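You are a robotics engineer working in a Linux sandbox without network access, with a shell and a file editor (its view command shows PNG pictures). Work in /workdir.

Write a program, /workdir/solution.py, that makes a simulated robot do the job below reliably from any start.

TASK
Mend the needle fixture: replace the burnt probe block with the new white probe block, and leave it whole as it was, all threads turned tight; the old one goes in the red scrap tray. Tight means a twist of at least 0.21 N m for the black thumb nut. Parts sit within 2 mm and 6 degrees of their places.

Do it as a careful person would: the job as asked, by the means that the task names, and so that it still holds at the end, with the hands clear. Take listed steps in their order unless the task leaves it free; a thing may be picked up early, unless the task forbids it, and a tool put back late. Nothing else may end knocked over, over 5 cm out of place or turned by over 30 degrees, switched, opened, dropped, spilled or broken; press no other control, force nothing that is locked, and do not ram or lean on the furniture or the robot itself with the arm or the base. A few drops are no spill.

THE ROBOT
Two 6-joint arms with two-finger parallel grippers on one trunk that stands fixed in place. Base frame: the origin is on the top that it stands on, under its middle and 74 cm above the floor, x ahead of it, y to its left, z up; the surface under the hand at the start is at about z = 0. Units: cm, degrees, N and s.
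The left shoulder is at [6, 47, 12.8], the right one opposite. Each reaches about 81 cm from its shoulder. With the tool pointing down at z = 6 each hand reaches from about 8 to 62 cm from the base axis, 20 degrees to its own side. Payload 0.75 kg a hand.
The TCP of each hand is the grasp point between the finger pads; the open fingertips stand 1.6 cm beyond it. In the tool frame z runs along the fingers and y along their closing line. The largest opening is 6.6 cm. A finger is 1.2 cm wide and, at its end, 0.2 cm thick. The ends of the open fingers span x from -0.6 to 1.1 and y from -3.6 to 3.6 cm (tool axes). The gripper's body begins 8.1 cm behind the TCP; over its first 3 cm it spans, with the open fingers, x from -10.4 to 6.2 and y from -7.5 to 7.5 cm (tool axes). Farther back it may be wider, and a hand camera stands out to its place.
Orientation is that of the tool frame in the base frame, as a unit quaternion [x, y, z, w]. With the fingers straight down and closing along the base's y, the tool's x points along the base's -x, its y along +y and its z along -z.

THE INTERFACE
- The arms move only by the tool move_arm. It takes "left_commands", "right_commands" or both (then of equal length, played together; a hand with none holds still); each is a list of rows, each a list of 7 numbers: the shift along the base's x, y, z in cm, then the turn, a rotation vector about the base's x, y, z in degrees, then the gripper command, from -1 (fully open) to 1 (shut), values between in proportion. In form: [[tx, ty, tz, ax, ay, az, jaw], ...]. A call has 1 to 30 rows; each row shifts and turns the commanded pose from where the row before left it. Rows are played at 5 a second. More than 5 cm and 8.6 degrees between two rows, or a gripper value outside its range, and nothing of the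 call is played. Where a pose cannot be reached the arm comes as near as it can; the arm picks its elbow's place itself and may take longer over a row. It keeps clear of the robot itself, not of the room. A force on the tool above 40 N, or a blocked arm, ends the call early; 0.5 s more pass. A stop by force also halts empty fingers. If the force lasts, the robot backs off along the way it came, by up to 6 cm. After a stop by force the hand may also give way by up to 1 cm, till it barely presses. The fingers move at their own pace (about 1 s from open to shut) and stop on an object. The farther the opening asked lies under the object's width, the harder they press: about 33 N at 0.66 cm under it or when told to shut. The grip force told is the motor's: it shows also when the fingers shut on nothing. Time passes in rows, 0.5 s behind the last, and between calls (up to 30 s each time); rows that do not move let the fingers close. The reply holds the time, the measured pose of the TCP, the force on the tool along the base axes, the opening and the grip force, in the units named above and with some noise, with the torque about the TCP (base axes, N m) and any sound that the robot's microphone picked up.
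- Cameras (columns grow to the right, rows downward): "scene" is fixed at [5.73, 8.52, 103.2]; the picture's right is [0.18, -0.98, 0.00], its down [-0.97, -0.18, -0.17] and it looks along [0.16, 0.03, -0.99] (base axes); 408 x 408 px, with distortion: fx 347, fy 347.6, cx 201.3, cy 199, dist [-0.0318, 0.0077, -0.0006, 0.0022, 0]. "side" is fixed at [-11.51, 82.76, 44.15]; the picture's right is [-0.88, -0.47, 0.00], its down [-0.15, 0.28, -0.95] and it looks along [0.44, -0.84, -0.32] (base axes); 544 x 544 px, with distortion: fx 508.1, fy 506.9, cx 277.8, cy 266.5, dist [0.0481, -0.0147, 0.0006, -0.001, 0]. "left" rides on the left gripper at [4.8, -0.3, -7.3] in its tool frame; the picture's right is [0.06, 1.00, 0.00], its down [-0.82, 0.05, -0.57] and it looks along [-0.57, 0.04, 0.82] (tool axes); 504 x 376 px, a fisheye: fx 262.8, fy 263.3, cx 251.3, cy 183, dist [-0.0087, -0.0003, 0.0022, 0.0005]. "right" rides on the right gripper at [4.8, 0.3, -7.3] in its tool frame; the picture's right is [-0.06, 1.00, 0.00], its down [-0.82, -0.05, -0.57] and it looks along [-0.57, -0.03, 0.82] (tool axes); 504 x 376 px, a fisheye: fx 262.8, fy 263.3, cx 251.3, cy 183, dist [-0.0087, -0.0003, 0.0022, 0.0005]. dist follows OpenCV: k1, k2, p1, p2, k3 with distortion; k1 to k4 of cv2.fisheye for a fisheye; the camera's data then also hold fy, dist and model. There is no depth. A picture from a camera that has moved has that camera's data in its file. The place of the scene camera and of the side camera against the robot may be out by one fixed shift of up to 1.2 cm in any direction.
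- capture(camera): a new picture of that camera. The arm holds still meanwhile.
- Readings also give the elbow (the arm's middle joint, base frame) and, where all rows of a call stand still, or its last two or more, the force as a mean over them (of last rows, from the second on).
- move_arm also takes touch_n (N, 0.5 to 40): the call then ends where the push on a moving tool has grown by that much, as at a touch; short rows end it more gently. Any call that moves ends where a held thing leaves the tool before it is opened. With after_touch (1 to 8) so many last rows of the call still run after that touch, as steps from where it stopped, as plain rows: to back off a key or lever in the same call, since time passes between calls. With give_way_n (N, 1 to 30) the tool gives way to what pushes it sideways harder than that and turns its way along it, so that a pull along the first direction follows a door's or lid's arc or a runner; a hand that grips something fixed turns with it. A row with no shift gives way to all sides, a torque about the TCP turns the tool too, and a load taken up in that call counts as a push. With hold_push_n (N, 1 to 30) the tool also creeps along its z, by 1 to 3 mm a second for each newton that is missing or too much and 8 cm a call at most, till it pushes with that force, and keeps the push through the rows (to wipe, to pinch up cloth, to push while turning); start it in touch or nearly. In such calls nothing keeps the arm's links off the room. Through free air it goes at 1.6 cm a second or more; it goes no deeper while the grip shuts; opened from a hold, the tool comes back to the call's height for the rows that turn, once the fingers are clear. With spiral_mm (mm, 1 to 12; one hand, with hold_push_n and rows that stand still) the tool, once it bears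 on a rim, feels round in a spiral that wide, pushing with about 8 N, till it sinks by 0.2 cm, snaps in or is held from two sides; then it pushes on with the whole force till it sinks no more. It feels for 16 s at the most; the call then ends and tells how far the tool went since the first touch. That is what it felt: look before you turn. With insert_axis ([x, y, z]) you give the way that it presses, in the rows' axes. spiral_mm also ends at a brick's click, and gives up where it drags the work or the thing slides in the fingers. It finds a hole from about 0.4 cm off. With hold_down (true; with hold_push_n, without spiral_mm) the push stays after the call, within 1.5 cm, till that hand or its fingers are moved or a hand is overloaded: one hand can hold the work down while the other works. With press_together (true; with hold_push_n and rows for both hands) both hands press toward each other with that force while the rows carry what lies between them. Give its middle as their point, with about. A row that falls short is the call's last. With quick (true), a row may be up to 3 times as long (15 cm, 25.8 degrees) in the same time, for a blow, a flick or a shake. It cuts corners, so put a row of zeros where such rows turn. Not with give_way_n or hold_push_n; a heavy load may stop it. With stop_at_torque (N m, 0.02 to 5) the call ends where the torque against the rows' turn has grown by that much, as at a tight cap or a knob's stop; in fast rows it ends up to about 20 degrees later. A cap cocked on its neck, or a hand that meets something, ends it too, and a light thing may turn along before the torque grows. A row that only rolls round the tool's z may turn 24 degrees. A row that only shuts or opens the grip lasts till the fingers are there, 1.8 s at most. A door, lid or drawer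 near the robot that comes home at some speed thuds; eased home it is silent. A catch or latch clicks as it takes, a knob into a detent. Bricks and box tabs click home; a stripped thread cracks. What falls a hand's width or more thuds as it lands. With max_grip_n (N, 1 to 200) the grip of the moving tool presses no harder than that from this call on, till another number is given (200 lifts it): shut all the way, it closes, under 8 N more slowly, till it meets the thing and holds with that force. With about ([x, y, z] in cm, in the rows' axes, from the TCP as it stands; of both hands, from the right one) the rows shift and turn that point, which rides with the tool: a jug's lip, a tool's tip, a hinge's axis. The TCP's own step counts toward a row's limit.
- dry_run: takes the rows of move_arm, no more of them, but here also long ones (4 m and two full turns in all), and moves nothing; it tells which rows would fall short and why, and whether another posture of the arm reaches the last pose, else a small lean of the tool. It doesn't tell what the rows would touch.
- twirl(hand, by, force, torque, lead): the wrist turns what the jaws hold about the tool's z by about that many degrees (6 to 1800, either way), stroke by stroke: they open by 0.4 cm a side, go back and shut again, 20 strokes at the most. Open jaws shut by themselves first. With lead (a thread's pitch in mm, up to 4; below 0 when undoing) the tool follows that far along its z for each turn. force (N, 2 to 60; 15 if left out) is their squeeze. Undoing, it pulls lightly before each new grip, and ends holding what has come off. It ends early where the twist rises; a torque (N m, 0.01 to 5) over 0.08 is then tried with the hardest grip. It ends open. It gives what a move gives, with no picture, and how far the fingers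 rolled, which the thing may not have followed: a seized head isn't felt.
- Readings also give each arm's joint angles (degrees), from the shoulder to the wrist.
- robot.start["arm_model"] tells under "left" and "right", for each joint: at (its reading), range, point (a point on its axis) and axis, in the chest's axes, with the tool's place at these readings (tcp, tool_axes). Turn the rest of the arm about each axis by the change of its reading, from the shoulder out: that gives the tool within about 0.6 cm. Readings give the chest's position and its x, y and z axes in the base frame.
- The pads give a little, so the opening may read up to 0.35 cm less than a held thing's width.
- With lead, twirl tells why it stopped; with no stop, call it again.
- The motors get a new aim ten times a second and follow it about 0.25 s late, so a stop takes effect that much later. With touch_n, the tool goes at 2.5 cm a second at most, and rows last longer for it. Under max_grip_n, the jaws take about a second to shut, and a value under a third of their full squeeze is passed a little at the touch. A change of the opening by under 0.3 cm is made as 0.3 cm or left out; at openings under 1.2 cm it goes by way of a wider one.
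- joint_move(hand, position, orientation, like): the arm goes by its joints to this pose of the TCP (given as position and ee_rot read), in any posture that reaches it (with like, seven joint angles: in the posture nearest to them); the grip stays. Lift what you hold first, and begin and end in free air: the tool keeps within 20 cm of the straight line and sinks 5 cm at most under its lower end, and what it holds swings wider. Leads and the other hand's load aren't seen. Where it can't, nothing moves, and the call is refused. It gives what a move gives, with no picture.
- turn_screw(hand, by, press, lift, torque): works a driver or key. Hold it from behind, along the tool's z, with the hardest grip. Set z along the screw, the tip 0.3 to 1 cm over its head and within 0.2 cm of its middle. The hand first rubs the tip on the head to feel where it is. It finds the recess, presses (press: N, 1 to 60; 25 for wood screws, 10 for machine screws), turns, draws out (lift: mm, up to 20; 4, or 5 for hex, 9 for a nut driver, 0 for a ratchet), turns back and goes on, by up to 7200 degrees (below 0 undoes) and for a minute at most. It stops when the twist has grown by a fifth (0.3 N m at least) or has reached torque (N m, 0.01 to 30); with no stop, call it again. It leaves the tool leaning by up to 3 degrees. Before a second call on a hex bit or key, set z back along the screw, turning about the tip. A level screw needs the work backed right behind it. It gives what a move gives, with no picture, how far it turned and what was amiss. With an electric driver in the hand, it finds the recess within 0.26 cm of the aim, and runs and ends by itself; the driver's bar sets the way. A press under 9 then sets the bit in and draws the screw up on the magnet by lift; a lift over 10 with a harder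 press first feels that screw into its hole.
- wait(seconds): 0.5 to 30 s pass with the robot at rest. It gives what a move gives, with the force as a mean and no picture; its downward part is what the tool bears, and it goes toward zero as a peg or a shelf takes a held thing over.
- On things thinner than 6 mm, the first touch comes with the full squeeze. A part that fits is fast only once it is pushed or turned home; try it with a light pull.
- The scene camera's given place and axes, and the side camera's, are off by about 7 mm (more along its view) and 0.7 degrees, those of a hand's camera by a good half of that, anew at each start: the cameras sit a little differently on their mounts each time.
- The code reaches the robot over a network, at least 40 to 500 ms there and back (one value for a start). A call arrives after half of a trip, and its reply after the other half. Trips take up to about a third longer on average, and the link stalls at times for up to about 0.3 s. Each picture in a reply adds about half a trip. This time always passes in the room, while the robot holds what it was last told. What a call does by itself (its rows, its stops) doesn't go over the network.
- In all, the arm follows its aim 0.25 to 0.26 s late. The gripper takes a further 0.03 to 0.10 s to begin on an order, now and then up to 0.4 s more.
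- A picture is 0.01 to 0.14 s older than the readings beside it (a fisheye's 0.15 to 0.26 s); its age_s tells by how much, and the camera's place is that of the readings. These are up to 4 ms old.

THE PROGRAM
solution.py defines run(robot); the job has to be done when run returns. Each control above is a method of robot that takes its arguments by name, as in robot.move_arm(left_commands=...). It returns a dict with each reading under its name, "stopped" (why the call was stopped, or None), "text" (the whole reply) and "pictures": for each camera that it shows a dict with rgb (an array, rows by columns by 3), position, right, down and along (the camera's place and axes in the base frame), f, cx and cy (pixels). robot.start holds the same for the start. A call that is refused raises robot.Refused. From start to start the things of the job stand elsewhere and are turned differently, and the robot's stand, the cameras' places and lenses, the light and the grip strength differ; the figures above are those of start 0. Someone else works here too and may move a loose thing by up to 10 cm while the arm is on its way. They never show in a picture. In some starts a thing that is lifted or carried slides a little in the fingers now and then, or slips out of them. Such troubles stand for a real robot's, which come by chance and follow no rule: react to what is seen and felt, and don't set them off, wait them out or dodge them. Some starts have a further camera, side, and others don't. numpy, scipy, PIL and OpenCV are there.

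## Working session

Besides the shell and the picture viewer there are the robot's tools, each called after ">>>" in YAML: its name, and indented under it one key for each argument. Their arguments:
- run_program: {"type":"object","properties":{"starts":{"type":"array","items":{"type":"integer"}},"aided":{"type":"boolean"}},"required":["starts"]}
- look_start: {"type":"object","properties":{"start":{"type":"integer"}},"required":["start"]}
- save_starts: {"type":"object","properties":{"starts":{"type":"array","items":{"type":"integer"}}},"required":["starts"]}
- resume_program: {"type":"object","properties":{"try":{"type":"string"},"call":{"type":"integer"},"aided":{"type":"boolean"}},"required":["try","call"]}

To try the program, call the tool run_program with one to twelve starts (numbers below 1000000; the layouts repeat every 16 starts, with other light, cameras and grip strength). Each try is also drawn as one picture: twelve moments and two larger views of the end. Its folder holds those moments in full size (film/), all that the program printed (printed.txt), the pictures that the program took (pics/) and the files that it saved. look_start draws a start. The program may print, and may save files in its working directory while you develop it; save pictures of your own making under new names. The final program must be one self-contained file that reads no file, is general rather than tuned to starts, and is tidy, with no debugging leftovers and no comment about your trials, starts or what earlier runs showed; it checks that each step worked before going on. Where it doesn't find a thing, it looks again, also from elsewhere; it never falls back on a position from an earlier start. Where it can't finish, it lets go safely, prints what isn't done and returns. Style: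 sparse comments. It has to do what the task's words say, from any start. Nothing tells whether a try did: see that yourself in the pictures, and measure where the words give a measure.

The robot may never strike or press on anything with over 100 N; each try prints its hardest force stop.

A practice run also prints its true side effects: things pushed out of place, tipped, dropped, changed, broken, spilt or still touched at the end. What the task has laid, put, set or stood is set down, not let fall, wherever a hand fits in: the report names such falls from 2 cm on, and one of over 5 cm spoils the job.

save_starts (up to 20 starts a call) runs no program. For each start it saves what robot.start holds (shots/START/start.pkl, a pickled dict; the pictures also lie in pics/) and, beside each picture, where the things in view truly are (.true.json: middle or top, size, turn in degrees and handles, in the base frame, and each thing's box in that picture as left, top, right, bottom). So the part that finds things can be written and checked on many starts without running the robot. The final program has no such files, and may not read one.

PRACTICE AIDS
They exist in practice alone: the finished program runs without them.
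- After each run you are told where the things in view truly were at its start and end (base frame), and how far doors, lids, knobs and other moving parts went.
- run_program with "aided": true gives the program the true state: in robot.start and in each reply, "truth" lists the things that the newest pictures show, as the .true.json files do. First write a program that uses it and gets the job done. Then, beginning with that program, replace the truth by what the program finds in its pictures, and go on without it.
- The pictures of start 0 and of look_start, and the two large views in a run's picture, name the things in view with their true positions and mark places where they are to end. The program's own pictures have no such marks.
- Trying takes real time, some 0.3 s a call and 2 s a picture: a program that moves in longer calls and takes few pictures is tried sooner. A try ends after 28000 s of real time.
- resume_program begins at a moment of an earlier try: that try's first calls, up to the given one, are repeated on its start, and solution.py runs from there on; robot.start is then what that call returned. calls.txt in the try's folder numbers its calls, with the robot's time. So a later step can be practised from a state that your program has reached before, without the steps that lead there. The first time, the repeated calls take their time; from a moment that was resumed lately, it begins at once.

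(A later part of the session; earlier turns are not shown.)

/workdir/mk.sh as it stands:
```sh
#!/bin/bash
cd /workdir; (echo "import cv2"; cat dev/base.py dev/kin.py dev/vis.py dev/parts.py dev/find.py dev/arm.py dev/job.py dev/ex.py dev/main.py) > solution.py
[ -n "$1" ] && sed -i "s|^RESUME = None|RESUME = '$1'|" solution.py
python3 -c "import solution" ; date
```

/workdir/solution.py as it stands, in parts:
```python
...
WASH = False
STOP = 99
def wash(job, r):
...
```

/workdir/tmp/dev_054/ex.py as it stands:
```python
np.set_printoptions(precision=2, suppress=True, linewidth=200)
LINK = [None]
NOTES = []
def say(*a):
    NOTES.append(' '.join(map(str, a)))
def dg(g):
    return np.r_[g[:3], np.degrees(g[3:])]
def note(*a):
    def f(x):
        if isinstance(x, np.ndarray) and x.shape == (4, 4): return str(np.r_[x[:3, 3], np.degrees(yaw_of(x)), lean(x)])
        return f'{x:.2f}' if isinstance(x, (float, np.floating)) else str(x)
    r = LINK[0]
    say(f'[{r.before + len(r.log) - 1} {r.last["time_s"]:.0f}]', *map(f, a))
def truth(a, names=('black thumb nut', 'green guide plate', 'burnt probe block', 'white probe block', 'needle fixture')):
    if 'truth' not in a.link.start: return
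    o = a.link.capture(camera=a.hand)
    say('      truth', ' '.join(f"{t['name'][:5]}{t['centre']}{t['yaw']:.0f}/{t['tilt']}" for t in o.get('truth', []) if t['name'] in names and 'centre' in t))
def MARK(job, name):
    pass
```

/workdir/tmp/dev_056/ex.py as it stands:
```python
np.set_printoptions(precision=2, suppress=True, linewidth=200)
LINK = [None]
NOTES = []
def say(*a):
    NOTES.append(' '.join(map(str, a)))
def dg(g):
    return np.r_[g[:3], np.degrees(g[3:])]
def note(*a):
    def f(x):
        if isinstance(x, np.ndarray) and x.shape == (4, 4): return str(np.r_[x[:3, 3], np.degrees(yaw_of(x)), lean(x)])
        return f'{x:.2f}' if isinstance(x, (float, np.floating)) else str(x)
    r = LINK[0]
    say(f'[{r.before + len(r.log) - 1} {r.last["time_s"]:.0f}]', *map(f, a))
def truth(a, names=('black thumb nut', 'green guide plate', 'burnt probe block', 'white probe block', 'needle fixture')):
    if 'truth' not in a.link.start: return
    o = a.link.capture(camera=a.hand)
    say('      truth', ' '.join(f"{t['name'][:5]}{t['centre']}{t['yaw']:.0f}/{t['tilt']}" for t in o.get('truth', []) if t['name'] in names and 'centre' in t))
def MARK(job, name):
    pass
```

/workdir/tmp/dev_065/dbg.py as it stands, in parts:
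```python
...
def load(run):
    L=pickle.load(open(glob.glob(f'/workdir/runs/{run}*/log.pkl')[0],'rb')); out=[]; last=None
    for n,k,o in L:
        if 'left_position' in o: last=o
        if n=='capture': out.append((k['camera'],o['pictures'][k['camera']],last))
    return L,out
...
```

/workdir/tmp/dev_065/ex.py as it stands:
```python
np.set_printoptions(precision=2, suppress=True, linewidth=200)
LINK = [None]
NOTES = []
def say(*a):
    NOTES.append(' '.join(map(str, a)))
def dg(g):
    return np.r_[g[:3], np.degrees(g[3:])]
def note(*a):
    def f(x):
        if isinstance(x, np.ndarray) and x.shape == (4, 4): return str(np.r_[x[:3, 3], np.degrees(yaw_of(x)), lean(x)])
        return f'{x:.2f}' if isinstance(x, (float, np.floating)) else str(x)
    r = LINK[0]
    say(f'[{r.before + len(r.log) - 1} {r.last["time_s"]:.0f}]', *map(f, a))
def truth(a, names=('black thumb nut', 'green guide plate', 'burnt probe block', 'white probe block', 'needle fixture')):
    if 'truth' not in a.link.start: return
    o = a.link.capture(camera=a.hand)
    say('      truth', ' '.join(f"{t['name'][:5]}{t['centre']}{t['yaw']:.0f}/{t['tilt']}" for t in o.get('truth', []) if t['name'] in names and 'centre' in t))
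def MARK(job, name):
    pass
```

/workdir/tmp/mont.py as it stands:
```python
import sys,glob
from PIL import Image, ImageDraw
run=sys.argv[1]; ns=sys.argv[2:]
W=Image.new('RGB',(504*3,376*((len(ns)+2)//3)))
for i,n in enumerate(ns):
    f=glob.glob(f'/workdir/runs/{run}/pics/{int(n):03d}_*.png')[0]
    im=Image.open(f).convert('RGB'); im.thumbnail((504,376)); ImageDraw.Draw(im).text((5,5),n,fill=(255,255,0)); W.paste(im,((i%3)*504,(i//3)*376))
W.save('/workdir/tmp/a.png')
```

>>> run_program:
  starts: [10,12,1,4,6,7,15,29]
  aided: true

```text
start 10: the program ran to its end; ended at 903 s after 611 calls; force stops 0; side effects: none; picture: runs/070_start10/film.png
truly, at the start (base frame, cm): needle fixture middle [35.7, 10.3, 3.5], turned -92.0 degrees; blue probe block middle [35.6, 15.3, 3.9], turned -92.0 degrees; white probe block middle [11.8, -27.7, 2.1], turned -170.0 degrees; yellow probe block middle [35.2, 5.3, 3.9], turned -92.0 degrees; green guide plate middle [35.4, 10.3, 4.3], turned -92.0 degrees; black thumb nut middle [35.8, 19.1, 6.4], turned -92.0 degrees; black thumb nut middle [35.0, 1.5, 6.4], turned -92.0 degrees; burnt probe block middle [35.4, 10.3, 3.9], turned -92.0 degrees; red scrap tray top [26.7, -16.2, 0.4], turned -9.0 degrees; fixture leaflet middle [55.0, 4.6, 13.3], turned -85.0 degrees; red scrap tray middle [26.7, -16.2, 1.4], turned -9.0 degrees
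truly, at the end (base frame, cm): needle fixture middle [35.5, 10.3, 3.5], turned -91.0 degrees; blue probe block middle [35.2, 15.3, 3.9], turned -91.0 degrees; white probe block middle [35.1, 10.4, 3.9], turned -92.0 degrees; yellow probe block middle [35.0, 5.3, 3.9], turned -91.0 degrees; green guide plate middle [35.1, 10.3, 4.3], turned -91.0 degrees; black thumb nut middle [35.3, 19.1, 6.4], turned 22.0 degrees; black thumb nut middle [34.9, 1.5, 6.4], turned -98.0 degrees; burnt probe block middle [26.8, -16.0, 2.5], turned -99.0 degrees; red scrap tray top [26.7, -16.2, 0.4], turned -9.0 degrees; red scrap tray middle [26.7, -16.2, 1.4], turned -9.0 degrees; needle bin middle [63.5, 47.0, 3.0], turned -90.0 degrees
near white block right 17.5 90 -42
forgotten
near thumb nut left 14.4 -23 -28
forgotten
nut tightened to 0.41 N m as read
nut tightened to 0.40 N m as read
elbow -49.4 51.31
ALL DONE [35.6 10.2] [ 26.6 -16.4] [34.8 10.3]

start 12: the program ran to its end; ended at 830 s after 482 calls; force stops 0; side effects: none; picture: runs/070_start12/film.png
truly, at the start (base frame, cm): needle fixture middle [38.0, 10.9, 3.5], turned -80.0 degrees; blue probe block middle [36.8, 15.7, 3.9], turned -80.0 degrees; white probe block middle [25.2, -6.4, 2.1], turned 119.0 degrees; yellow probe block middle [38.5, 5.9, 3.9], turned -80.0 degrees; green guide plate middle [37.7, 10.8, 4.3], turned -80.0 degrees; black thumb nut middle [36.2, 19.5, 6.4], turned -80.0 degrees; black thumb nut middle [39.2, 2.1, 6.4], turned -80.0 degrees; burnt probe block middle [37.7, 10.8, 3.9], turned -80.0 degrees; red scrap tray top [19.5, 12.5, 0.4], turned 60.0 degrees; red scrap tray middle [19.5, 12.5, 1.4], turned 60.0 degrees; fixture leaflet middle [60.1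, -2.7, 13.3], turned -85.0 degrees
truly, at the end (base frame, cm): needle fixture middle [37.8, 10.8, 3.5], turned -82.0 degrees; blue probe block middle [36.7, 15.7, 3.9], turned -82.0 degrees; white probe block middle [37.4, 10.7, 3.9], turned 99.0 degrees; yellow probe block middle [38.2, 5.8, 3.9], turned -82.0 degrees; green guide plate middle [37.4, 10.8, 4.3], turned -81.0 degrees; black thumb nut middle [36.1, 19.4, 6.4], turned 127.0 degrees; black thumb nut middle [38.7, 2.0, 6.4], turned 4.0 degrees; burnt probe block middle [19.5, 12.6, 2.5], turned -121.0 degrees; red scrap tray top [19.5, 12.4, 0.4], turned 60.0 degrees; red scrap tray middle [19.5, 12.4, 1.4], turned 60.0 degrees; needle bin middle [63.5, 57.0, 3.0], turned -90.0 degrees
near white block right 14.1 28 -29
the right arm fell short
the hand has come down on something
nut tightened to 0.37 N m as read
nut tightened to 0.45 N m as read
elbow -50.0 48.48
ALL DONE [37.9 11. ] [19.8 12.7] [37.7 10.8]

start 1: the program ran to its end; ended at 967 s after 568 calls; force stops 0; side effects: none; picture: runs/070_start1/film.png
truly, at the start (base frame, cm): needle fixture middle [35.0, 8.2, 3.5], turned -101.0 degrees; blue probe block middle [35.5, 13.2, 3.9], turned -101.0 degrees; white probe block middle [13.5, -23.6, 2.1], turned -180.0 degrees; yellow probe block middle [33.7, 3.4, 3.9], turned -101.0 degrees; green guide plate middle [34.6, 8.3, 4.3], turned -101.0 degrees; black thumb nut middle [36.2, 16.9, 6.4], turned -101.0 degrees; black thumb nut middle [33.0, -0.4, 6.4], turned -101.0 degrees; burnt probe block middle [34.6, 8.3, 3.9], turned -101.0 degrees; red scrap tray top [17.7, -8.1, 0.4], turned -162.0 degrees; fixture leaflet middle [59.4, -4.6, 13.3],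 turned -90.0 degrees; red scrap tray middle [17.7, -8.1, 1.4], turned -162.0 degrees
truly, at the end (base frame, cm): needle fixture middle [34.8, 8.3, 3.5], turned -101.0 degrees; blue probe block middle [35.4, 13.2, 3.9], turned -101.0 degrees; white probe block middle [34.5, 8.4, 3.9], turned -101.0 degrees; yellow probe block middle [33.5, 3.4, 3.9], turned -101.0 degrees; green guide plate middle [34.5, 8.2, 4.3], turned -100.0 degrees; black thumb nut middle [36.1, 17.0, 6.4], turned -20.0 degrees; black thumb nut middle [32.9, -0.3, 6.4], turned 55.0 degrees; burnt probe block middle [17.5, -8.2, 2.5], turned -72.0 degrees; red scrap tray top [17.7, -8.1, 0.4], turned -162.0 degrees; red scrap tray middle [17.7, -8.1, 1.4], turned -162.0 degrees; needle bin middle [63.5, 52.0, 3.0], turned -90.0 degrees
near white block right 21.1 48 27
near thumb nut left 20.9 -29 22
the thumb nut is not where it was
nut tightened to 0.40 N m as read
nut tightened to 0.38 N m as read
elbow -49.91 50.18
ALL DONE [34.8  8.3] [17.9 -8.1] [34.5  8.4]

start 4: the program ran to its end; ended at 925 s after 600 calls; force stops 0; side effects: none; picture: runs/070_start4/film.png
truly, at the start (base frame, cm): needle fixture middle [33.9, 5.7, 3.5], turned -92.0 degrees; blue probe block middle [33.8, 10.7, 3.9], turned -92.0 degrees; white probe block middle [26.6, -15.9, 2.1], turned -54.0 degrees; yellow probe block middle [33.4, 0.8, 3.9], turned -92.0 degrees; green guide plate middle [33.6, 5.8, 4.3], turned -92.0 degrees; black thumb nut middle [34.0, 14.5, 6.4], turned -92.0 degrees; black thumb nut middle [33.2, -3.0, 6.4], turned -92.0 degrees; burnt probe block middle [33.6, 5.8, 3.9], turned -92.0 degrees; red scrap tray top [19.1, -2.9, 0.4], turned 69.0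 degrees; fixture leaflet middle [53.8, 6.8, 13.3], turned -88.0 degrees; red scrap tray middle [19.1, -2.9, 1.4], turned 69.0 degrees
truly, at the end (base frame, cm): needle fixture middle [33.9, 5.7, 3.5], turned -93.0 degrees; blue probe block middle [33.8, 10.7, 3.9], turned -93.0 degrees; white probe block middle [33.5, 5.8, 3.9], turned 87.0 degrees; yellow probe block middle [33.2, 0.7, 3.9], turned -93.0 degrees; green guide plate middle [33.5, 5.8, 4.3], turned -93.0 degrees; black thumb nut middle [34.0, 14.5, 6.4], turned 90.0 degrees; black thumb nut middle [33.0, -3.1, 6.4], turned 45.0 degrees; burnt probe block middle [19.2, -2.6, 2.5], turned -111.0 degrees; red scrap tray top [19.1, -2.9, 0.4], turned 69.0 degrees; needle bin middle [63.5, 47.0, 3.0], turned -90.0 degrees; red scrap tray middle [19.1, -2.9, 1.4], turned 69.0 degrees; fixture leaflet middle [53.8, 6.8, 13.3], turned -88.0 degrees
near white block right 16.9 81 27
the white block is not where it was
near thumb nut left 17.7 -60 -42
the thumb nut is not where it was
nut tightened to 0.41 N m as read
nut tightened to 0.39 N m as read
elbow -48.51 49.02
ALL DONE [33.7  6. ] [19.3 -2.6] [33.2  6.1]

start 6: the program ran to its end; ended at 925 s after 537 calls; force stops 0; side effects: none; picture: runs/070_start6/film.png
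truly, at the start (base frame, cm): needle fixture middle [22.2, 13.4, 3.5], turned -104.0 degrees; blue probe block middle [23.0, 18.3, 3.9], turned -104.0 degrees; white probe block middle [26.6, -12.3, 2.1], turned 66.0 degrees; yellow probe block middle [20.6, 8.6, 3.9], turned -104.0 degrees; green guide plate middle [21.8, 13.5, 4.3], turned -104.0 degrees; black thumb nut middle [23.9, 22.0, 6.4], turned -104.0 degrees; black thumb nut middle [19.8, 4.9, 6.4], turned -104.0 degrees; burnt probe block middle [21.8, 13.5, 3.9], turned -104.0 degrees; red scrap tray top [10.0, -13.9, 0.4], turned 94.0 degrees; fixture leaflet middle [46.1, -9.8, 13.3], turned -78.0 degrees; red scrap tray middle [10.0, -13.9, 1.4], turned 94.0 degrees
truly, at the end (base frame, cm): needle fixture middle [22.1, 13.4, 3.5], turned -103.0 degrees; blue probe block middle [22.9, 18.4, 3.9], turned -103.0 degrees; white probe block middle [21.8, 13.5, 3.9], turned -103.0 degrees; yellow probe block middle [20.6, 8.6, 3.9], turned -103.0 degrees; green guide plate middle [21.8, 13.4, 4.3], turned -104.0 degrees; black thumb nut middle [23.8, 22.1, 6.4], turned -110.0 degrees; black thumb nut middle [19.7, 4.9, 6.4], turned -91.0 degrees; burnt probe block middle [9.8, -15.4, 2.5], turned -175.0 degrees; red scrap tray top [10.0, -13.9, 0.4], turned 94.0 degrees; needle bin middle [58.5, 47.0, 3.0], turned -90.0 degrees; fixture leaflet middle [46.1, -9.8, 13.3], turned -78.0 degrees; red scrap tray middle [10.0, -13.9, 1.4], turned 94.0 degrees
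near white block right 14.8 30 7
forgotten
the hand has come down on something
nut tightened to 0.39 N m as read
nut tightened to 0.44 N m as read
elbow -51.61 49.09
ALL DONE [22.2 13.3] [  9.7 -13.6] [22.1 13.3]

start 7: the program ran to its end; ended at 935 s after 566 calls; force stops 0; side effects: none; picture: runs/070_start7/film.png
truly, at the start (base frame, cm): needle fixture middle [36.6, 2.5, 3.5], turned -84.0 degrees; blue probe block middle [35.8, 7.5, 3.9], turned -84.0 degrees; white probe block middle [26.5, -13.2, 2.1], turned 135.0 degrees; yellow probe block middle [36.8, -2.5, 3.9], turned -84.0 degrees; green guide plate middle [36.3, 2.5, 4.3], turned -84.0 degrees; black thumb nut middle [35.4, 11.2, 6.4], turned -84.0 degrees; black thumb nut middle [37.1, -6.3, 6.4], turned -84.0 degrees; burnt probe block middle [36.3, 2.5, 3.9], turned -84.0 degrees; red scrap tray top [14.3, 0.5, 0.4], turned -13.0 degrees; fixture leaflet middle [60.1, -8.8, 13.3], turned -89.0 degrees; red scrap tray middle [14.3, 0.5, 1.4], turned -13.0 degrees
truly, at the end (base frame, cm): needle fixture middle [36.4, 2.5, 3.5], turned -84.0 degrees; blue probe block middle [35.5, 7.5, 3.9], turned -84.0 degrees; white probe block middle [36.0, 2.5, 3.9], turned 96.0 degrees; yellow probe block middle [36.6, -2.5, 3.9], turned -84.0 degrees; green guide plate middle [36.1, 2.5, 4.3], turned -84.0 degrees; black thumb nut middle [35.1, 11.2, 6.4], turned 33.0 degrees; black thumb nut middle [37.0, -6.3, 6.4], turned 62.0 degrees; burnt probe block middle [15.4, 0.3, 2.5], turned -13.0 degrees; red scrap tray top [14.3, 0.5, 0.4], turned -13.0 degrees; needle bin middle [63.5, 52.0, 3.0], turned -90.0 degrees
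near white block right 17.2 77 5
forgotten
near thumb nut left 20.5 -23 -13
forgotten
nut tightened to 0.41 N m as read
nut tightened to 0.40 N m as read
elbow -49.49 50.4
ALL DONE [35.7  2.7] [13.8  0.9] [35.6  2.6]

start 15: the program ran to its end; ended at 919 s after 619 calls; force stops 0; side effects: none; picture: runs/070_start15/film.png
truly, at the start (base frame, cm): needle fixture middle [34.4, -3.1, 3.5], turned -94.0 degrees; blue probe block middle [34.3, 2.0, 3.9], turned -94.0 degrees; white probe block middle [4.7, -11.4, 2.1], turned -160.0 degrees; yellow probe block middle [33.7, -8.0, 3.9], turned -94.0 degrees; green guide plate middle [34.0, -3.0, 4.3], turned -94.0 degrees; black thumb nut middle [34.6, 5.8, 6.4], turned -94.0 degrees; black thumb nut middle [33.5, -11.8, 6.4], turned -94.0 degrees; burnt probe block middle [34.0, -3.0, 3.9], turned -94.0 degrees; red scrap tray top [17.8, -6.1, 0.4], turned -121.0 degrees; red scrap tray middle [17.8, -6.1, 1.4], turned -121.0 degrees; fixture leaflet middle [60.7, -2.9, 13.3], turned -89.0 degrees
truly, at the end (base frame, cm): needle fixture middle [34.0, -3.1, 3.5], turned -94.0 degrees; blue probe block middle [34.0, 1.9, 3.9], turned -94.0 degrees; white probe block middle [33.6, -3.1, 3.9], turned -94.0 degrees; yellow probe block middle [33.2, -8.1, 3.9], turned -94.0 degrees; green guide plate middle [33.6, -3.0, 4.3], turned -94.0 degrees; black thumb nut middle [34.3, 5.7, 6.4], turned 43.0 degrees; black thumb nut middle [32.9, -11.9, 6.4], turned 30.0 degrees; burnt probe block middle [18.0, -6.1, 2.5], turned -122.0 degrees; red scrap tray top [17.9, -6.1, 0.4], turned -121.0 degrees; needle bin middle [63.5, 42.0, 3.0], turned -90.0 degrees; red scrap tray middle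 [17.9, -6.1, 1.4], turned -121.0 degrees
near white block right 17.0 83 -20
forgotten
near thumb nut left 14.3 -35 35
the thumb nut is not where it was
the thumb nut is not where it was
nut tightened to 0.46 N m as read
nut tightened to 0.38 N m as read
elbow -48.99 51.18
ALL DONE [33.9 -3.1] [17.6 -6.3] [33.2 -3. ]

start 29: the program ran to its end; ended at 1054 s after 605 calls; force stops 0; side effects: none; picture: runs/070_start29/film.png
truly, at the start (base frame, cm): needle fixture middle [28.4, 8.3, 3.5], turned -135.0 degrees; blue probe block middle [31.7, 12.1, 3.9], turned -135.0 degrees; white probe block middle [17.3, -24.1, 2.1], turned -89.0 degrees; yellow probe block middle [24.5, 5.1, 3.9], turned -135.0 degrees; green guide plate middle [28.1, 8.6, 4.3], turned -135.0 degrees; black thumb nut middle [34.4, 14.8, 6.4], turned -135.0 degrees; black thumb nut middle [21.8, 2.4, 6.4], turned -135.0 degrees; burnt probe block middle [28.1, 8.6, 3.9], turned -135.0 degrees; red scrap tray top [34.5, -15.7, 0.4], turned 95.0 degrees; red scrap tray middle [34.5, -15.7, 1.4], turned 95.0 degrees; fixture leaflet middle [53.7, -0.3, 13.3], turned -93.0 degrees
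truly, at the end (base frame, cm): needle fixture middle [28.3, 8.3, 3.5], turned -134.0 degrees; blue probe block middle [31.5, 12.1, 3.9], turned -134.0 degrees; white probe block middle [28.0, 8.6, 3.9], turned 46.0 degrees; yellow probe block middle [24.5, 5.0, 3.9], turned -134.0 degrees; green guide plate middle [28.0, 8.5, 4.3], turned -134.0 degrees; black thumb nut middle [34.1, 14.9, 6.4], turned 17.0 degrees; black thumb nut middle [21.9, 2.2, 6.4], turned -154.0 degrees; burnt probe block middle [34.5, -15.9, 2.5], turned 95.0 degrees; red scrap tray top [34.5, -15.7, 0.4], turned 95.0 degrees; red scrap tray middle [34.5, -15.7, 1.4], turned 95.0 degrees; needle bin middle [58.5, 47.0, 3.0], turned -90.0 degrees
near white block right 16.2 32 -31
forgotten
near thumb nut left 17.8 -95 -31
forgotten
nut tightened to 0.38 N m as read
nut tightened to 0.41 N m as read
elbow -51.2 49.61
ALL DONE [27.3  8.3] [ 33.5 -15.8] [27.2  8.2]
```

```bash
cd /workdir && for s in 12 6; do grep -n -B9 -A3 "come down\|fell short" runs/070_start$s/notes.txt | cut -c1-150; grep -n "SHOVED\|=====" runs/070_start$s/notes.txt | cut -c1-100; done; python3 - <<'E'
import pickle, numpy as np
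for s in (6,29,10,15):
    L=pickle.load(open(f'/workdir/runs/070_start{s}/log.pkl','rb'))
    for h,sg in (('right',-1),('left',1)):
        v=[(sg*o[h+'_elbow'][1],i,o[h+'_position'],o[h+'_joint angles']) for i,(n,k,o) in enumerate(L) if h+'_elbow' in o]
        for x in sorted(v,reverse=True)[:3]:
            if x[0]>50.3: print(s,h,x)
E
```

```text
54-[42 78] followed right 5 32 30 [-0.01  0.07  0.21  0.11 -0.18  0.29]
55-[43 78] small white block 78 0.95 [ 25.86 -28.08   0.09  42.84   0.23]
56-[44 80] followed right 3 29 28 [-0.01 -0.08  0.1  -0.08  0.1  -0.19]
57-[45 80] small white block 79 0.96 [ 25.85 -28.08   0.05  42.65   0.11]
58-[47 85] followed right 10 27 31 [-0.01  0.05 -0.21 -0.19  0.19  0.06]
59-[48 85] held 46 0.98 [-0.08  0.    0.14  0.   -0.   -0.05]
60-[49 88] followed right 9 31 15 [ 0.19 -0.1   0.5   0.06 -0.41 -0.25]
61-[50 88] held 47 1.00 [-0.08  0.    0.1   0.   -0.   -0.09]
62-[50 88] red 0.00
63:[51 90] SNAG the right arm fell short
64-      truth needl[38.0, 10.9, 3.5]-80/0 white[17.9, -40.6, 3.4]-3/0 green[37.7, 10.8, 4.3]-80/0 black[36.2, 19.5, 6.4]-80/0 black[39.2, 2.1, 6.4]-8
65-[53 93] followed right 8 14 18 [-0.23  0.14 -0.11  0.44  0.92 -0.1 ]
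66-[54 93] held 45 0.98 [-0.09  0.01  0.09  0.    0.   -0.13]
--
462-[334 569] lift [-0.03 -0.02  1.79  0.07  0.08  0.19] [-0.3  0.5 -3.3]
463-[335 570] followed left 2 27 27 [-0.02 -0.03  0.08 -0.07  0.   -0.04]
464-[335 570] lift [-0.02 -0.03  2.68 -0.07  0.   -0.04] [-0.4  0.7 -3.4]
465-[336 570] small thumb nut 68 1.00 [ 25.94  28.08  -0.03 -43.14   0.92]
466-[338 574] followed left 6 27 33 [ 0.04 -0.06 -0.78 -0.01  0.35 -0.35]
467-[339 574] small thumb nut 65 0.96 [ 25.94  28.1   -0.03 -43.14   0.11]
468-[340 577] followed left 7 33 29 [ 0.03 -0.02 -0.03 -0.12  0.22  0.11]
469-[341 577] small thumb nut 66 0.97 [ 25.95  28.07   0.07 -43.14   0.13]
470-[342 578] followed left 2 29 28 [ 0.51 -0.52  0.62 -1.04 -1.2   0.28]
471:[342 578] SNAG the hand has come down on something
472-      truth needl[38.0, 10.9, 3.5]-80/0 white[37.6, 10.8, 3.9]100/0 green[37.6, 10.9, 4.3]-80/0 black[25.8, 27.9, 0.8]-41/0 black[7.7, 17.0, 0.8]-
473-[344 582] followed left 10 29 33 [-0.1   0.13 -0.09  0.39  0.39  0.1 ]
474-[345 584] followed left 5 33 27 [ 0.02 -0.11  0.2   0.07 -0.2  -0.31]
1:[0 0] ===== find the fixture and the tray
21:[12 34] ===== find the white block
88:[67 111] ===== undo a nut
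173:[133 238] ===== undo a nut
267:[200 376] ===== lift the plate off
310:[228 418] ===== scrap the burnt block
351:[255 457] ===== fit the white block
398:[285 498] ===== put the plate back
441:[315 542] ===== tighten a nut
556:[412 700] ===== tighten a nut
515-[386 644] lift [ 0.02 -0.    0.98 -0.2  -0.16  0.09] [ 0.4 -0.2 -2.6]
516-[387 645] followed left 2 27 27 [ 0.   -0.04 -0.03 -0.36 -0.22  0.07]
517-[387 645] lift [ 0.   -0.04  1.7  -0.36 -0.22  0.07] [ 0.8 -0.2 -3.3]
518-[388 646] followed left 2 27 27 [-0.01  0.   -0.01 -0.18 -0.04 -0.05]
519-[388 646] lift [-0.01  0.    2.59 -0.18 -0.04 -0.05] [ 0.1 -0.3 -3.6]
520-[389 646] small thumb nut 67 0.99 [ 25.93  28.07  -0.01 -43.37   0.75]
521-[391 651] followed left 9 27 33 [-0.1   0.14 -0.86  0.74  0.64 -0.07]
522-[392 651] small thumb nut 59 0.87 [ 25.88  28.13  -0.06 -43.37   0.2 ]
523-[393 654] followed left 7 33 29 [ 0.75 -0.13  1.06 -1.54 -0.75 -0.57]
524:[393 654] SNAG the hand has come down on something
525-      truth needl[22.2, 13.4, 3.5]-104/0 white[21.9, 13.5, 3.9]-104/0 green[21.8, 13.4, 4.3]-104/0 black[25.5, 28.2, 0.8]62/0 black[3.6, 14.0, 0.8
526-[395 656] followed left 8 29 33 [-0.11 -0.24 -0.35  0.4   0.64  0.73]
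527-[396 659] followed left 10 33 27 [ 0.   -0.12  0.22  0.09 -0.37 -0.08]
1:[0 0] ===== find the fixture and the tray
21:[12 35] ===== find the white block
82:[63 105] SHOVED [ 18.76 -39.53   0.    37.99   0.  ]
116:[91 141] ===== undo a nut
201:[158 278] ===== undo a nut
285:[223 400] ===== lift the plate off
328:[251 441] ===== scrap the burnt block
402:[305 523] ===== fit the white block
448:[334 566] ===== put the plate back
495:[367 614] ===== tighten a nut
609:[465 788] ===== tighten a nut
6 right (51.61, 67, [23.31, -37.99, 15.05], [27.9, -30.0, 0.0, 133.0, -0.4, 76.7, -1.9])
6 right (51.51, 65, [23.42, -37.99, 15.02], [27.8, -29.7, 0.0, 132.8, -0.4, 76.7, -1.9])
29 right (51.2, 67, [23.82, -34.35, 15.01], [33.4, -25.6, 0.0, 130.0, 2.2, 74.5, 0.9])
29 right (51.2, 65, [23.87, -34.3, 15.04], [33.5, -25.6, 0.0, 129.9, 2.2, 74.4, 0.9])
10 left (51.31, 434, [22.81, 39.43, 15.03], [24.0, -31.5, 0.0, 134.0, 0.1, 78.3, 2.6])
10 left (51.31, 432, [22.86, 39.42, 15.07], [24.2, -31.5, 0.0, 133.9, 0.0, 78.3, 2.8])
15 left (51.18, 429, [23.39, 36.53, 14.95], [34.1, -25.6, 0.0, 130.2, -3.2, 78.8, 2.9])
15 left (51.1, 438, [21.65, 36.71, 11.49], [36.4, -24.2, 0.0, 136.3, -3.0, 74.3, 5.5])
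15 left (50.72, 439, [22.2, 36.25, 14.67], [36.9, -23.0, 0.0, 129.2, -3.3, 82.9, 2.5])
```

```bash
cd /workdir && sed -n 1,60p runs/065_start340/calls.txt | tr '\n' ';' | cut -c1-1500; ls runs/065_start340/pics/*.png | head -30 | xargs -n1 basename | tr '\n' ' '
```

```text
1 4.7 s move_arm;2 9.5 s move_arm;3 9.7 s capture;4 18.3 s move_arm;5 18.6 s capture;6 21.8 s move_arm;7 22.1 s capture;8 26.8 s move_arm;9 30.5 s move_arm;10 30.8 s capture;11 33.8 s move_arm;12 34.0 s capture;13 37.9 s move_arm;14 38.2 s capture;15 41.6 s move_arm;16 41.9 s capture;17 43.6 s move_arm;18 46.8 s move_arm;19 47.1 s capture;20 49.5 s move_arm;21 50.8 s move_arm;22 52.2 s move_arm;23 52.5 s capture;24 54.2 s move_arm;25 55.6 s move_arm;26 55.9 s capture;27 57.7 s move_arm;28 59.3 s move_arm;29 59.5 s capture;30 59.9 s capture;31 64.7 s move_arm;32 65.0 s capture;33 66.6 s move_arm;34 67.9 s move_arm;35 69.5 s move_arm;36 70.8 s move_arm;37 72.2 s move_arm;38 73.5 s move_arm;39 76.1 s move_arm;40 76.4 s capture;41 76.8 s capture;42 80.1 s move_arm;43 80.3 s capture;44 81.9 s move_arm;45 83.5 s move_arm;46 84.8 s move_arm;47 86.2 s move_arm;48 87.8 s move_arm;49 89.2 s move_arm;50 90.7 s move_arm;51 92.0 s move_arm;52 92.3 s capture;53 98.1 s move_arm;54 99.7 s move_arm;55 106.0 s move_arm;56 106.3 s capture;57 108.1 s move_arm;58 108.3 s capture;59 108.9 s capture;60 110.8 s move_arm;
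000_left.png 000_right.png 000_scene.png 000_side.png 004_scene.png 007_right.png 009_right.png 013_left.png 016_left.png 018_scene.png 020_right.png 024_right.png 029_right.png 033_right.png 036_right.png 037_scene.png 039_right.png 050_right.png 051_scene.png 053_right.png 064_right.png 070_left.png 072_left.png 073_left.png 083_left.png 092_left.png 100_left.png 108_left.png 115_left.png 122_left.png 
```

```bash
cd /workdir && python3 tmp/mont.py 065_start340 36 37 39 50 53 64; python3 - <<'E'
import json
for n in ('036','039','050','053','064'):
    j=json.load(open(f'/workdir/runs/065_start340/pics/{n}_right.json')); print(n,[round(x,1) for x in j['position']])
E
```

```text
036 [29.2, -19.9, 11.9]
039 [6.4, 5.5, 10.6]
050 [6.5, 5.5, 19.2]
053 [17.4, 3.3, 12.5]
064 [17.3, 3.3, 14.5]
```

View /workdir/tmp/a.png

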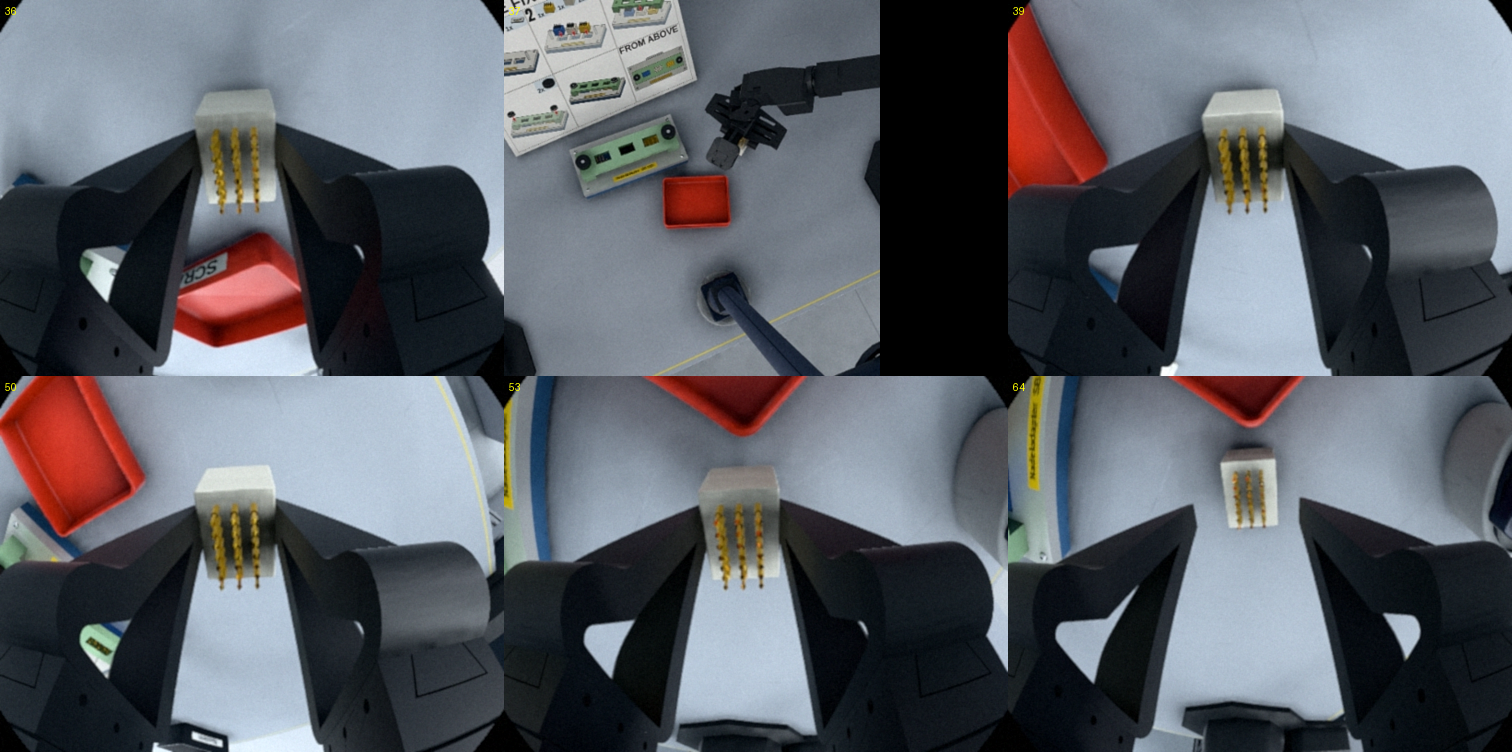

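```bash
cd /workdir && ./mk.sh && sed -i 's/^STOP = 99/STOP = 2/' solution.py
```

```text
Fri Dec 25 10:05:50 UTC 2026
```

>>> run_program:
  starts: [340,337]
  aided: true

```text
start 340: the program ran to its end; ended at 105 s after 59 calls; force stops 0; side effects: none; picture: runs/071_start340/film.png
truly, at the start (base frame, cm): needle fixture middle [33.9, 5.7, 3.5], turned -92.0 degrees; blue probe block middle [33.8, 10.8, 3.9], turned -92.0 degrees; white probe block middle [26.7, -15.9, 2.1], turned -54.0 degrees; yellow probe block middle [33.4, 0.8, 3.9], turned -92.0 degrees; green guide plate middle [33.6, 5.8, 4.3], turned -92.0 degrees; black thumb nut middle [34.0, 14.6, 6.4], turned -92.0 degrees; black thumb nut middle [33.2, -3.0, 6.4], turned -92.0 degrees; burnt probe block middle [33.6, 5.8, 3.9], turned -92.0 degrees; red scrap tray top [19.1, -2.9, 0.4], turned 69.0 degrees; fixture leaflet middle [53.8, 6.8, 13.3], turned -88.0 degrees; red scrap tray middle [19.1, -2.9, 1.4], turned 69.0 degrees
truly, at the end (base frame, cm): needle fixture middle [33.9, 5.7, 3.5], turned -92.0 degrees; blue probe block middle [33.8, 10.8, 3.9], turned -92.0 degrees; white probe block middle [15.9, 7.9, 2.1], turned -69.0 degrees; yellow probe block middle [33.4, 0.8, 3.9], turned -92.0 degrees; green guide plate middle [33.6, 5.8, 4.3], turned -92.0 degrees; black thumb nut middle [34.0, 14.6, 6.4], turned -92.0 degrees; black thumb nut middle [33.2, -3.0, 6.4], turned -92.0 degrees; burnt probe block middle [33.6, 5.8, 3.9], turned -92.0 degrees; red scrap tray top [19.1, -2.9, 0.4], turned 69.0 degrees; needle bin middle [63.5, 47.0, 3.0], turned -90.0 degrees; red scrap tray middle [19.1, -2.9, 1.4], turned 69.0 degrees
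something is in the way of the white block
elbow -48.5 48.4
ALL DONE [15.9  8.1] [18.8 -2.7] [33.6  6.1]

start 337: the program ran to its end; ended at 82 s after 44 calls; force stops 0; side effects: none; picture: runs/071_start337/film.png
truly, at the start (base frame, cm): needle fixture middle [35.0, 8.2, 3.5], turned -101.0 degrees; blue probe block middle [35.5, 13.2, 3.9], turned -101.0 degrees; white probe block middle [13.5, -23.6, 2.1], turned -180.0 degrees; yellow probe block middle [33.7, 3.4, 3.9], turned -101.0 degrees; green guide plate middle [34.6, 8.3, 4.3], turned -101.0 degrees; black thumb nut middle [36.2, 16.9, 6.4], turned -101.0 degrees; black thumb nut middle [33.0, -0.4, 6.4], turned -101.0 degrees; burnt probe block middle [34.6, 8.3, 3.9], turned -101.0 degrees; red scrap tray top [17.7, -8.1, 0.4], turned -162.0 degrees; red scrap tray middle [17.7, -8.1, 1.4], turned -162.0 degrees; fixture leaflet middle [59.4, -4.6, 13.3], turned -90.0 degrees
truly, at the end (base frame, cm): needle fixture middle [35.0, 8.2, 3.5], turned -101.0 degrees; blue probe block middle [35.5, 13.2, 3.9], turned -101.0 degrees; white probe block middle [15.9, 6.0, 2.1], turned -179.0 degrees; yellow probe block middle [33.7, 3.4, 3.9], turned -101.0 degrees; green guide plate middle [34.6, 8.3, 4.3], turned -101.0 degrees; black thumb nut middle [36.2, 16.9, 6.4], turned -101.0 degrees; black thumb nut middle [33.0, -0.4, 6.4], turned -101.0 degrees; burnt probe block middle [34.6, 8.3, 3.9], turned -101.0 degrees; red scrap tray top [17.7, -8.1, 0.4], turned -162.0 degrees; needle bin middle [63.5, 52.0, 3.0], turned -90.0 degrees; red scrap tray middle [17.7, -8.1, 1.4], turned -162.0 degrees
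elbow -48.51 48.41
ALL DONE [15.9  6.1] [17.7 -7.5] [34.7  8.3]
```

```bash
cd /workdir && tail -n 42 runs/071_start340/notes.txt | cut -c1-150; tail -n 40 runs/071_start337/notes.txt | cut -c1-150
```

```text
[35 68] followed right 3 56 56 [-0.06  0.11  0.62  0.84  0.06 -0.13]
[35 68] sink 0 1.50 [-0.06  0.11  2.12  0.84  0.06 -0.13] [-0.7 -8.7 -1.5]
[36 69] followed right 2 56 56 [-0.07  0.12  0.48  0.84  0.06 -0.13]
[36 69] sink 1 1.67 [-0.07  0.12  2.15  0.84  0.06 -0.13] [0.  3.7 1.9]
[37 71] followed right 2 56 56 [-0.08  0.1   0.43  0.84  0.06 -0.13]
[37 71] sink 2 1.70 [-0.08  0.1   2.13  0.84  0.06 -0.13] [-0.5 -2.3  0.2]
[38 72] followed right 2 56 56 [-0.08  0.07  0.45  0.58  0.07 -0.12]
[38 72] sink 3 1.68 [-0.08  0.07  2.13  0.58  0.07 -0.12] [0.8 1.9 0.2]
[38 72] SNAG something is in the way of the white block
      truth needl[33.9, 5.7, 3.5]-92/0 white[9.9, 8.8, 4.5]-130/1 green[33.6, 5.8, 4.3]-92/0 black[34.0, 14.6, 6.4]-92/0 black[33.2, -3.0, 6.4]-92/0 b
[40 75] followed right 7 56 56 [-0.06  0.21  0.71  0.8   0.16  0.37]
[41 75] held 60 0.84 [-0.07 -0.    0.03  0.   -0.01 -0.09]
[42 75] spot white block 34.20 [ 16.     8.     0.   111.11   0.  ]
[43 79] followed right 11 56 56 [-0.01 -0.22 -0.5  -0.71 -0.16 -0.16]
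[44 79] tipped 0.78 0.87
[44 79] held 57 0.78 [-0.04 -0.01 -0.07  0.   -0.01 -0.08]
[44 79] red 0.02
[45 81] followed right 2 56 56 [ 0.05 -0.03  0.06  0.33  0.08  0.03]
[46 82] followed right 3 56 56 [ 0.05 -0.05  0.33  0.33  0.07  0.25]
[46 82] sink 0 0.31 [ 0.05 -0.05  0.64  0.33  0.07  0.25] [-0.9 -7.9 -0.6]
[47 84] followed right 3 56 56 [-0.01  0.11  0.82  0.65  0.12  0.24]
[47 84] sink 0 -0.25 [-0.01  0.11  0.57  0.65  0.12  0.24] [0.1 0.7 0.9]
[48 85] followed right 2 56 56 [ 0.08  0.02  0.3   0.27 -0.03  0.4 ]
[48 85] sink 1 0.12 [ 0.08  0.02  0.42  0.27 -0.03  0.4 ] [0.7 1.9 0.3]
[49 87] followed right 2 56 56 [ 0.05  0.02  0.42  0.26 -0.03  0.4 ]
[49 87] sink 2 -0.03 [ 0.05  0.02  0.39  0.26 -0.03  0.4 ] [-0.9 -2.2  0.5]
[50 88] followed right 2 56 56 [-0.06  0.07  0.36  0.44 -0.16  0.32]
[50 88] sink 3 -0.06 [-0.06  0.07  0.3   0.44 -0.16  0.32] [0.6 3.  1. ]
[52 91] followed right 2 56 56 [-0.05 -0.24 -0.6  -0.6   0.15  0.09]
[52 91] lift [-0.05 -0.24  0.2  -0.6   0.15  0.09] [-0.6 -1.  -2.1]
[53 92] followed right 4 56 56 [0.07 0.03 0.15 0.01 0.02 0.04]
[53 92] lift [0.07 0.03 1.75 0.01 0.02 0.04] [ 1.9  7.9 -0.4]
[54 94] followed right 2 56 56 [ 0.04 -0.06 -0.18 -0.08  0.09  0.08]
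[54 94] lift [ 0.04 -0.06  2.22 -0.08  0.09  0.08] [ 0.1  0.3 -2.2]
[55 95] followed right 3 56 56 [-0.04  0.01 -0.06 -0.15  0.01  0.16]
[55 95] lift [-0.04  0.01  3.14 -0.15  0.01  0.16] [-0.3 -0.6 -2.7]
[56 97] followed right 2 56 56 [-0.04  0.04 -0.06 -0.15  0.01  0.08]
[56 97] lift [-0.04  0.04  3.94 -0.15  0.01  0.08] [ 1.   0.3 -2.7]
[57 97] small white block 109 0.93 [ 15.93   8.11  -0.18 111.56   0.53]
MARK 2 call 57
[58 99] followed right 5 56 56 [-0.1  -0.12 -0.02 -0.04 -0.2  -0.22]
[59 105] followed right 22 56 22 [ 0.09  0.13  1.3   0.46 -2.25  0.12]
[12 31] survey [  34.7     8.27    0.   -100.76    0.  ] [17.7  -7.48  0.   18.    0.  ] [-1.3   1.02  0.  ]
MARK 1 call 12
[12 31] ===== find the white block
[13 35] followed left 11 38 22 [-0.01  0.07  0.31 -0.27 -0.76 -0.12]
[15 39] followed right 14 22 28 [-0.08 -0.09 -0.21 -0.05  0.13 -0.58]
[16 39] small white block 105 0.95 [ 13.39 -23.48  -0.05  -0.14   0.25]
[18 44] followed right 12 28 28 [-0.01 -0.15 -0.06 -0.47 -0.21  0.23]
[19 44] small white block 114 0.99 [ 13.36 -23.49  -0.17  -0.39   0.34]
[20 46] followed right 4 28 25 [-0.09 -0.14  0.24  0.26 -0.27 -0.31]
[21 47] followed right 2 25 25 [-0.11 -0.21 -0.06 -0.29  0.18  0.25]
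[22 49] followed right 2 25 25 [-0.08 -0.17 -0.07 -0.18  0.18 -0.21]
[23 50] followed right 2 25 25 [-0.06 -0.14 -0.11 -0.3   0.18 -0.21]
[24 50] small white block 116 1.00 [ 13.39 -23.46  -0.06   0.01   0.35]
[25 52] followed right 3 25 25 [ 0.    0.04  0.22  0.24 -0.05 -0.18]
[26 53] followed right 2 25 25 [-0.02 -0.02  0.09  0.25 -0.06  0.38]
[27 53] small white block 114 0.99 [ 13.39 -23.48  -0.11   0.36   1.56]
[29 56] followed right 3 25 25 [ 0.02 -0.06 -0.22 -0.55  0.08  0.1 ]
[30 56] held 63 0.87 [-0.05  0.    0.14 -0.   -0.    0.03]
[31 56] spot white block 2.97 [16.    6.    0.    0.46  0.  ]
[32 61] followed right 17 25 54 [-0.01  0.02 -1.29 -0.39  0.24  0.21]
[33 61] held 69 0.90 [-0.07  0.    0.21 -0.   -0.    0.05]
[33 61] red 0.00
[34 63] followed right 3 54 54 [-0.01 -0.01 -0.07 -0.28 -0.    0.26]
[34 63] sink 0 0.39 [-0.01 -0.01  0.32 -0.28 -0.    0.26] [0.2 1.3 1.9]
[35 65] followed right 2 54 54 [ 0.    0.05  0.06 -0.17 -0.01  0.24]
[35 65] sink 0 -0.25 [ 0.    0.05 -0.19 -0.17 -0.01  0.24] [ 0.1  3.1 11. ]
[37 68] followed right 2 54 54 [-0.01 -0.01 -0.37 -0.46 -0.11  0.15]
[37 68] lift [-0.01 -0.01  0.43 -0.46 -0.11  0.15] [ 0.2 -3.  -1.6]
[38 70] followed right 3 54 54 [ 0.17 -0.06 -0.61 -0.68 -0.1  -0.05]
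[38 70] lift [ 0.17 -0.06  0.99 -0.68 -0.1  -0.05] [ 0.2  0.4 -2. ]
[39 72] followed right 4 54 54 [ 0.    0.01 -0.27 -0.57  0.14 -0.12]
[39 72] lift [ 0.    0.01  2.13 -0.57  0.14 -0.12] [ 0.6 -0.6 -2.9]
[40 73] followed right 3 54 54 [-0.01  0.06  0.11  0.12  0.03 -0.09]
[40 73] lift [-0.01  0.06  3.31  0.12  0.03 -0.09] [ 0.8  4.9 -1.7]
[41 74] followed right 2 54 54 [-0.03 -0.06 -0.18  0.12  0.03 -0.07]
[41 74] lift [-0.03 -0.06  3.82  0.12  0.03 -0.07] [ 0.1 -0.2 -2.6]
[42 74] small white block 116 1.00 [15.92  6.09 -0.01  0.47  0.37]
MARK 2 call 42
[43 77] followed right 5 54 54 [-0.03  0.08 -0.14 -0.05 -0.07  0.13]
[44 82] followed right 21 54 22 [-0.24 -0.06  0.94  0.59 -1.41 -0.09]
```

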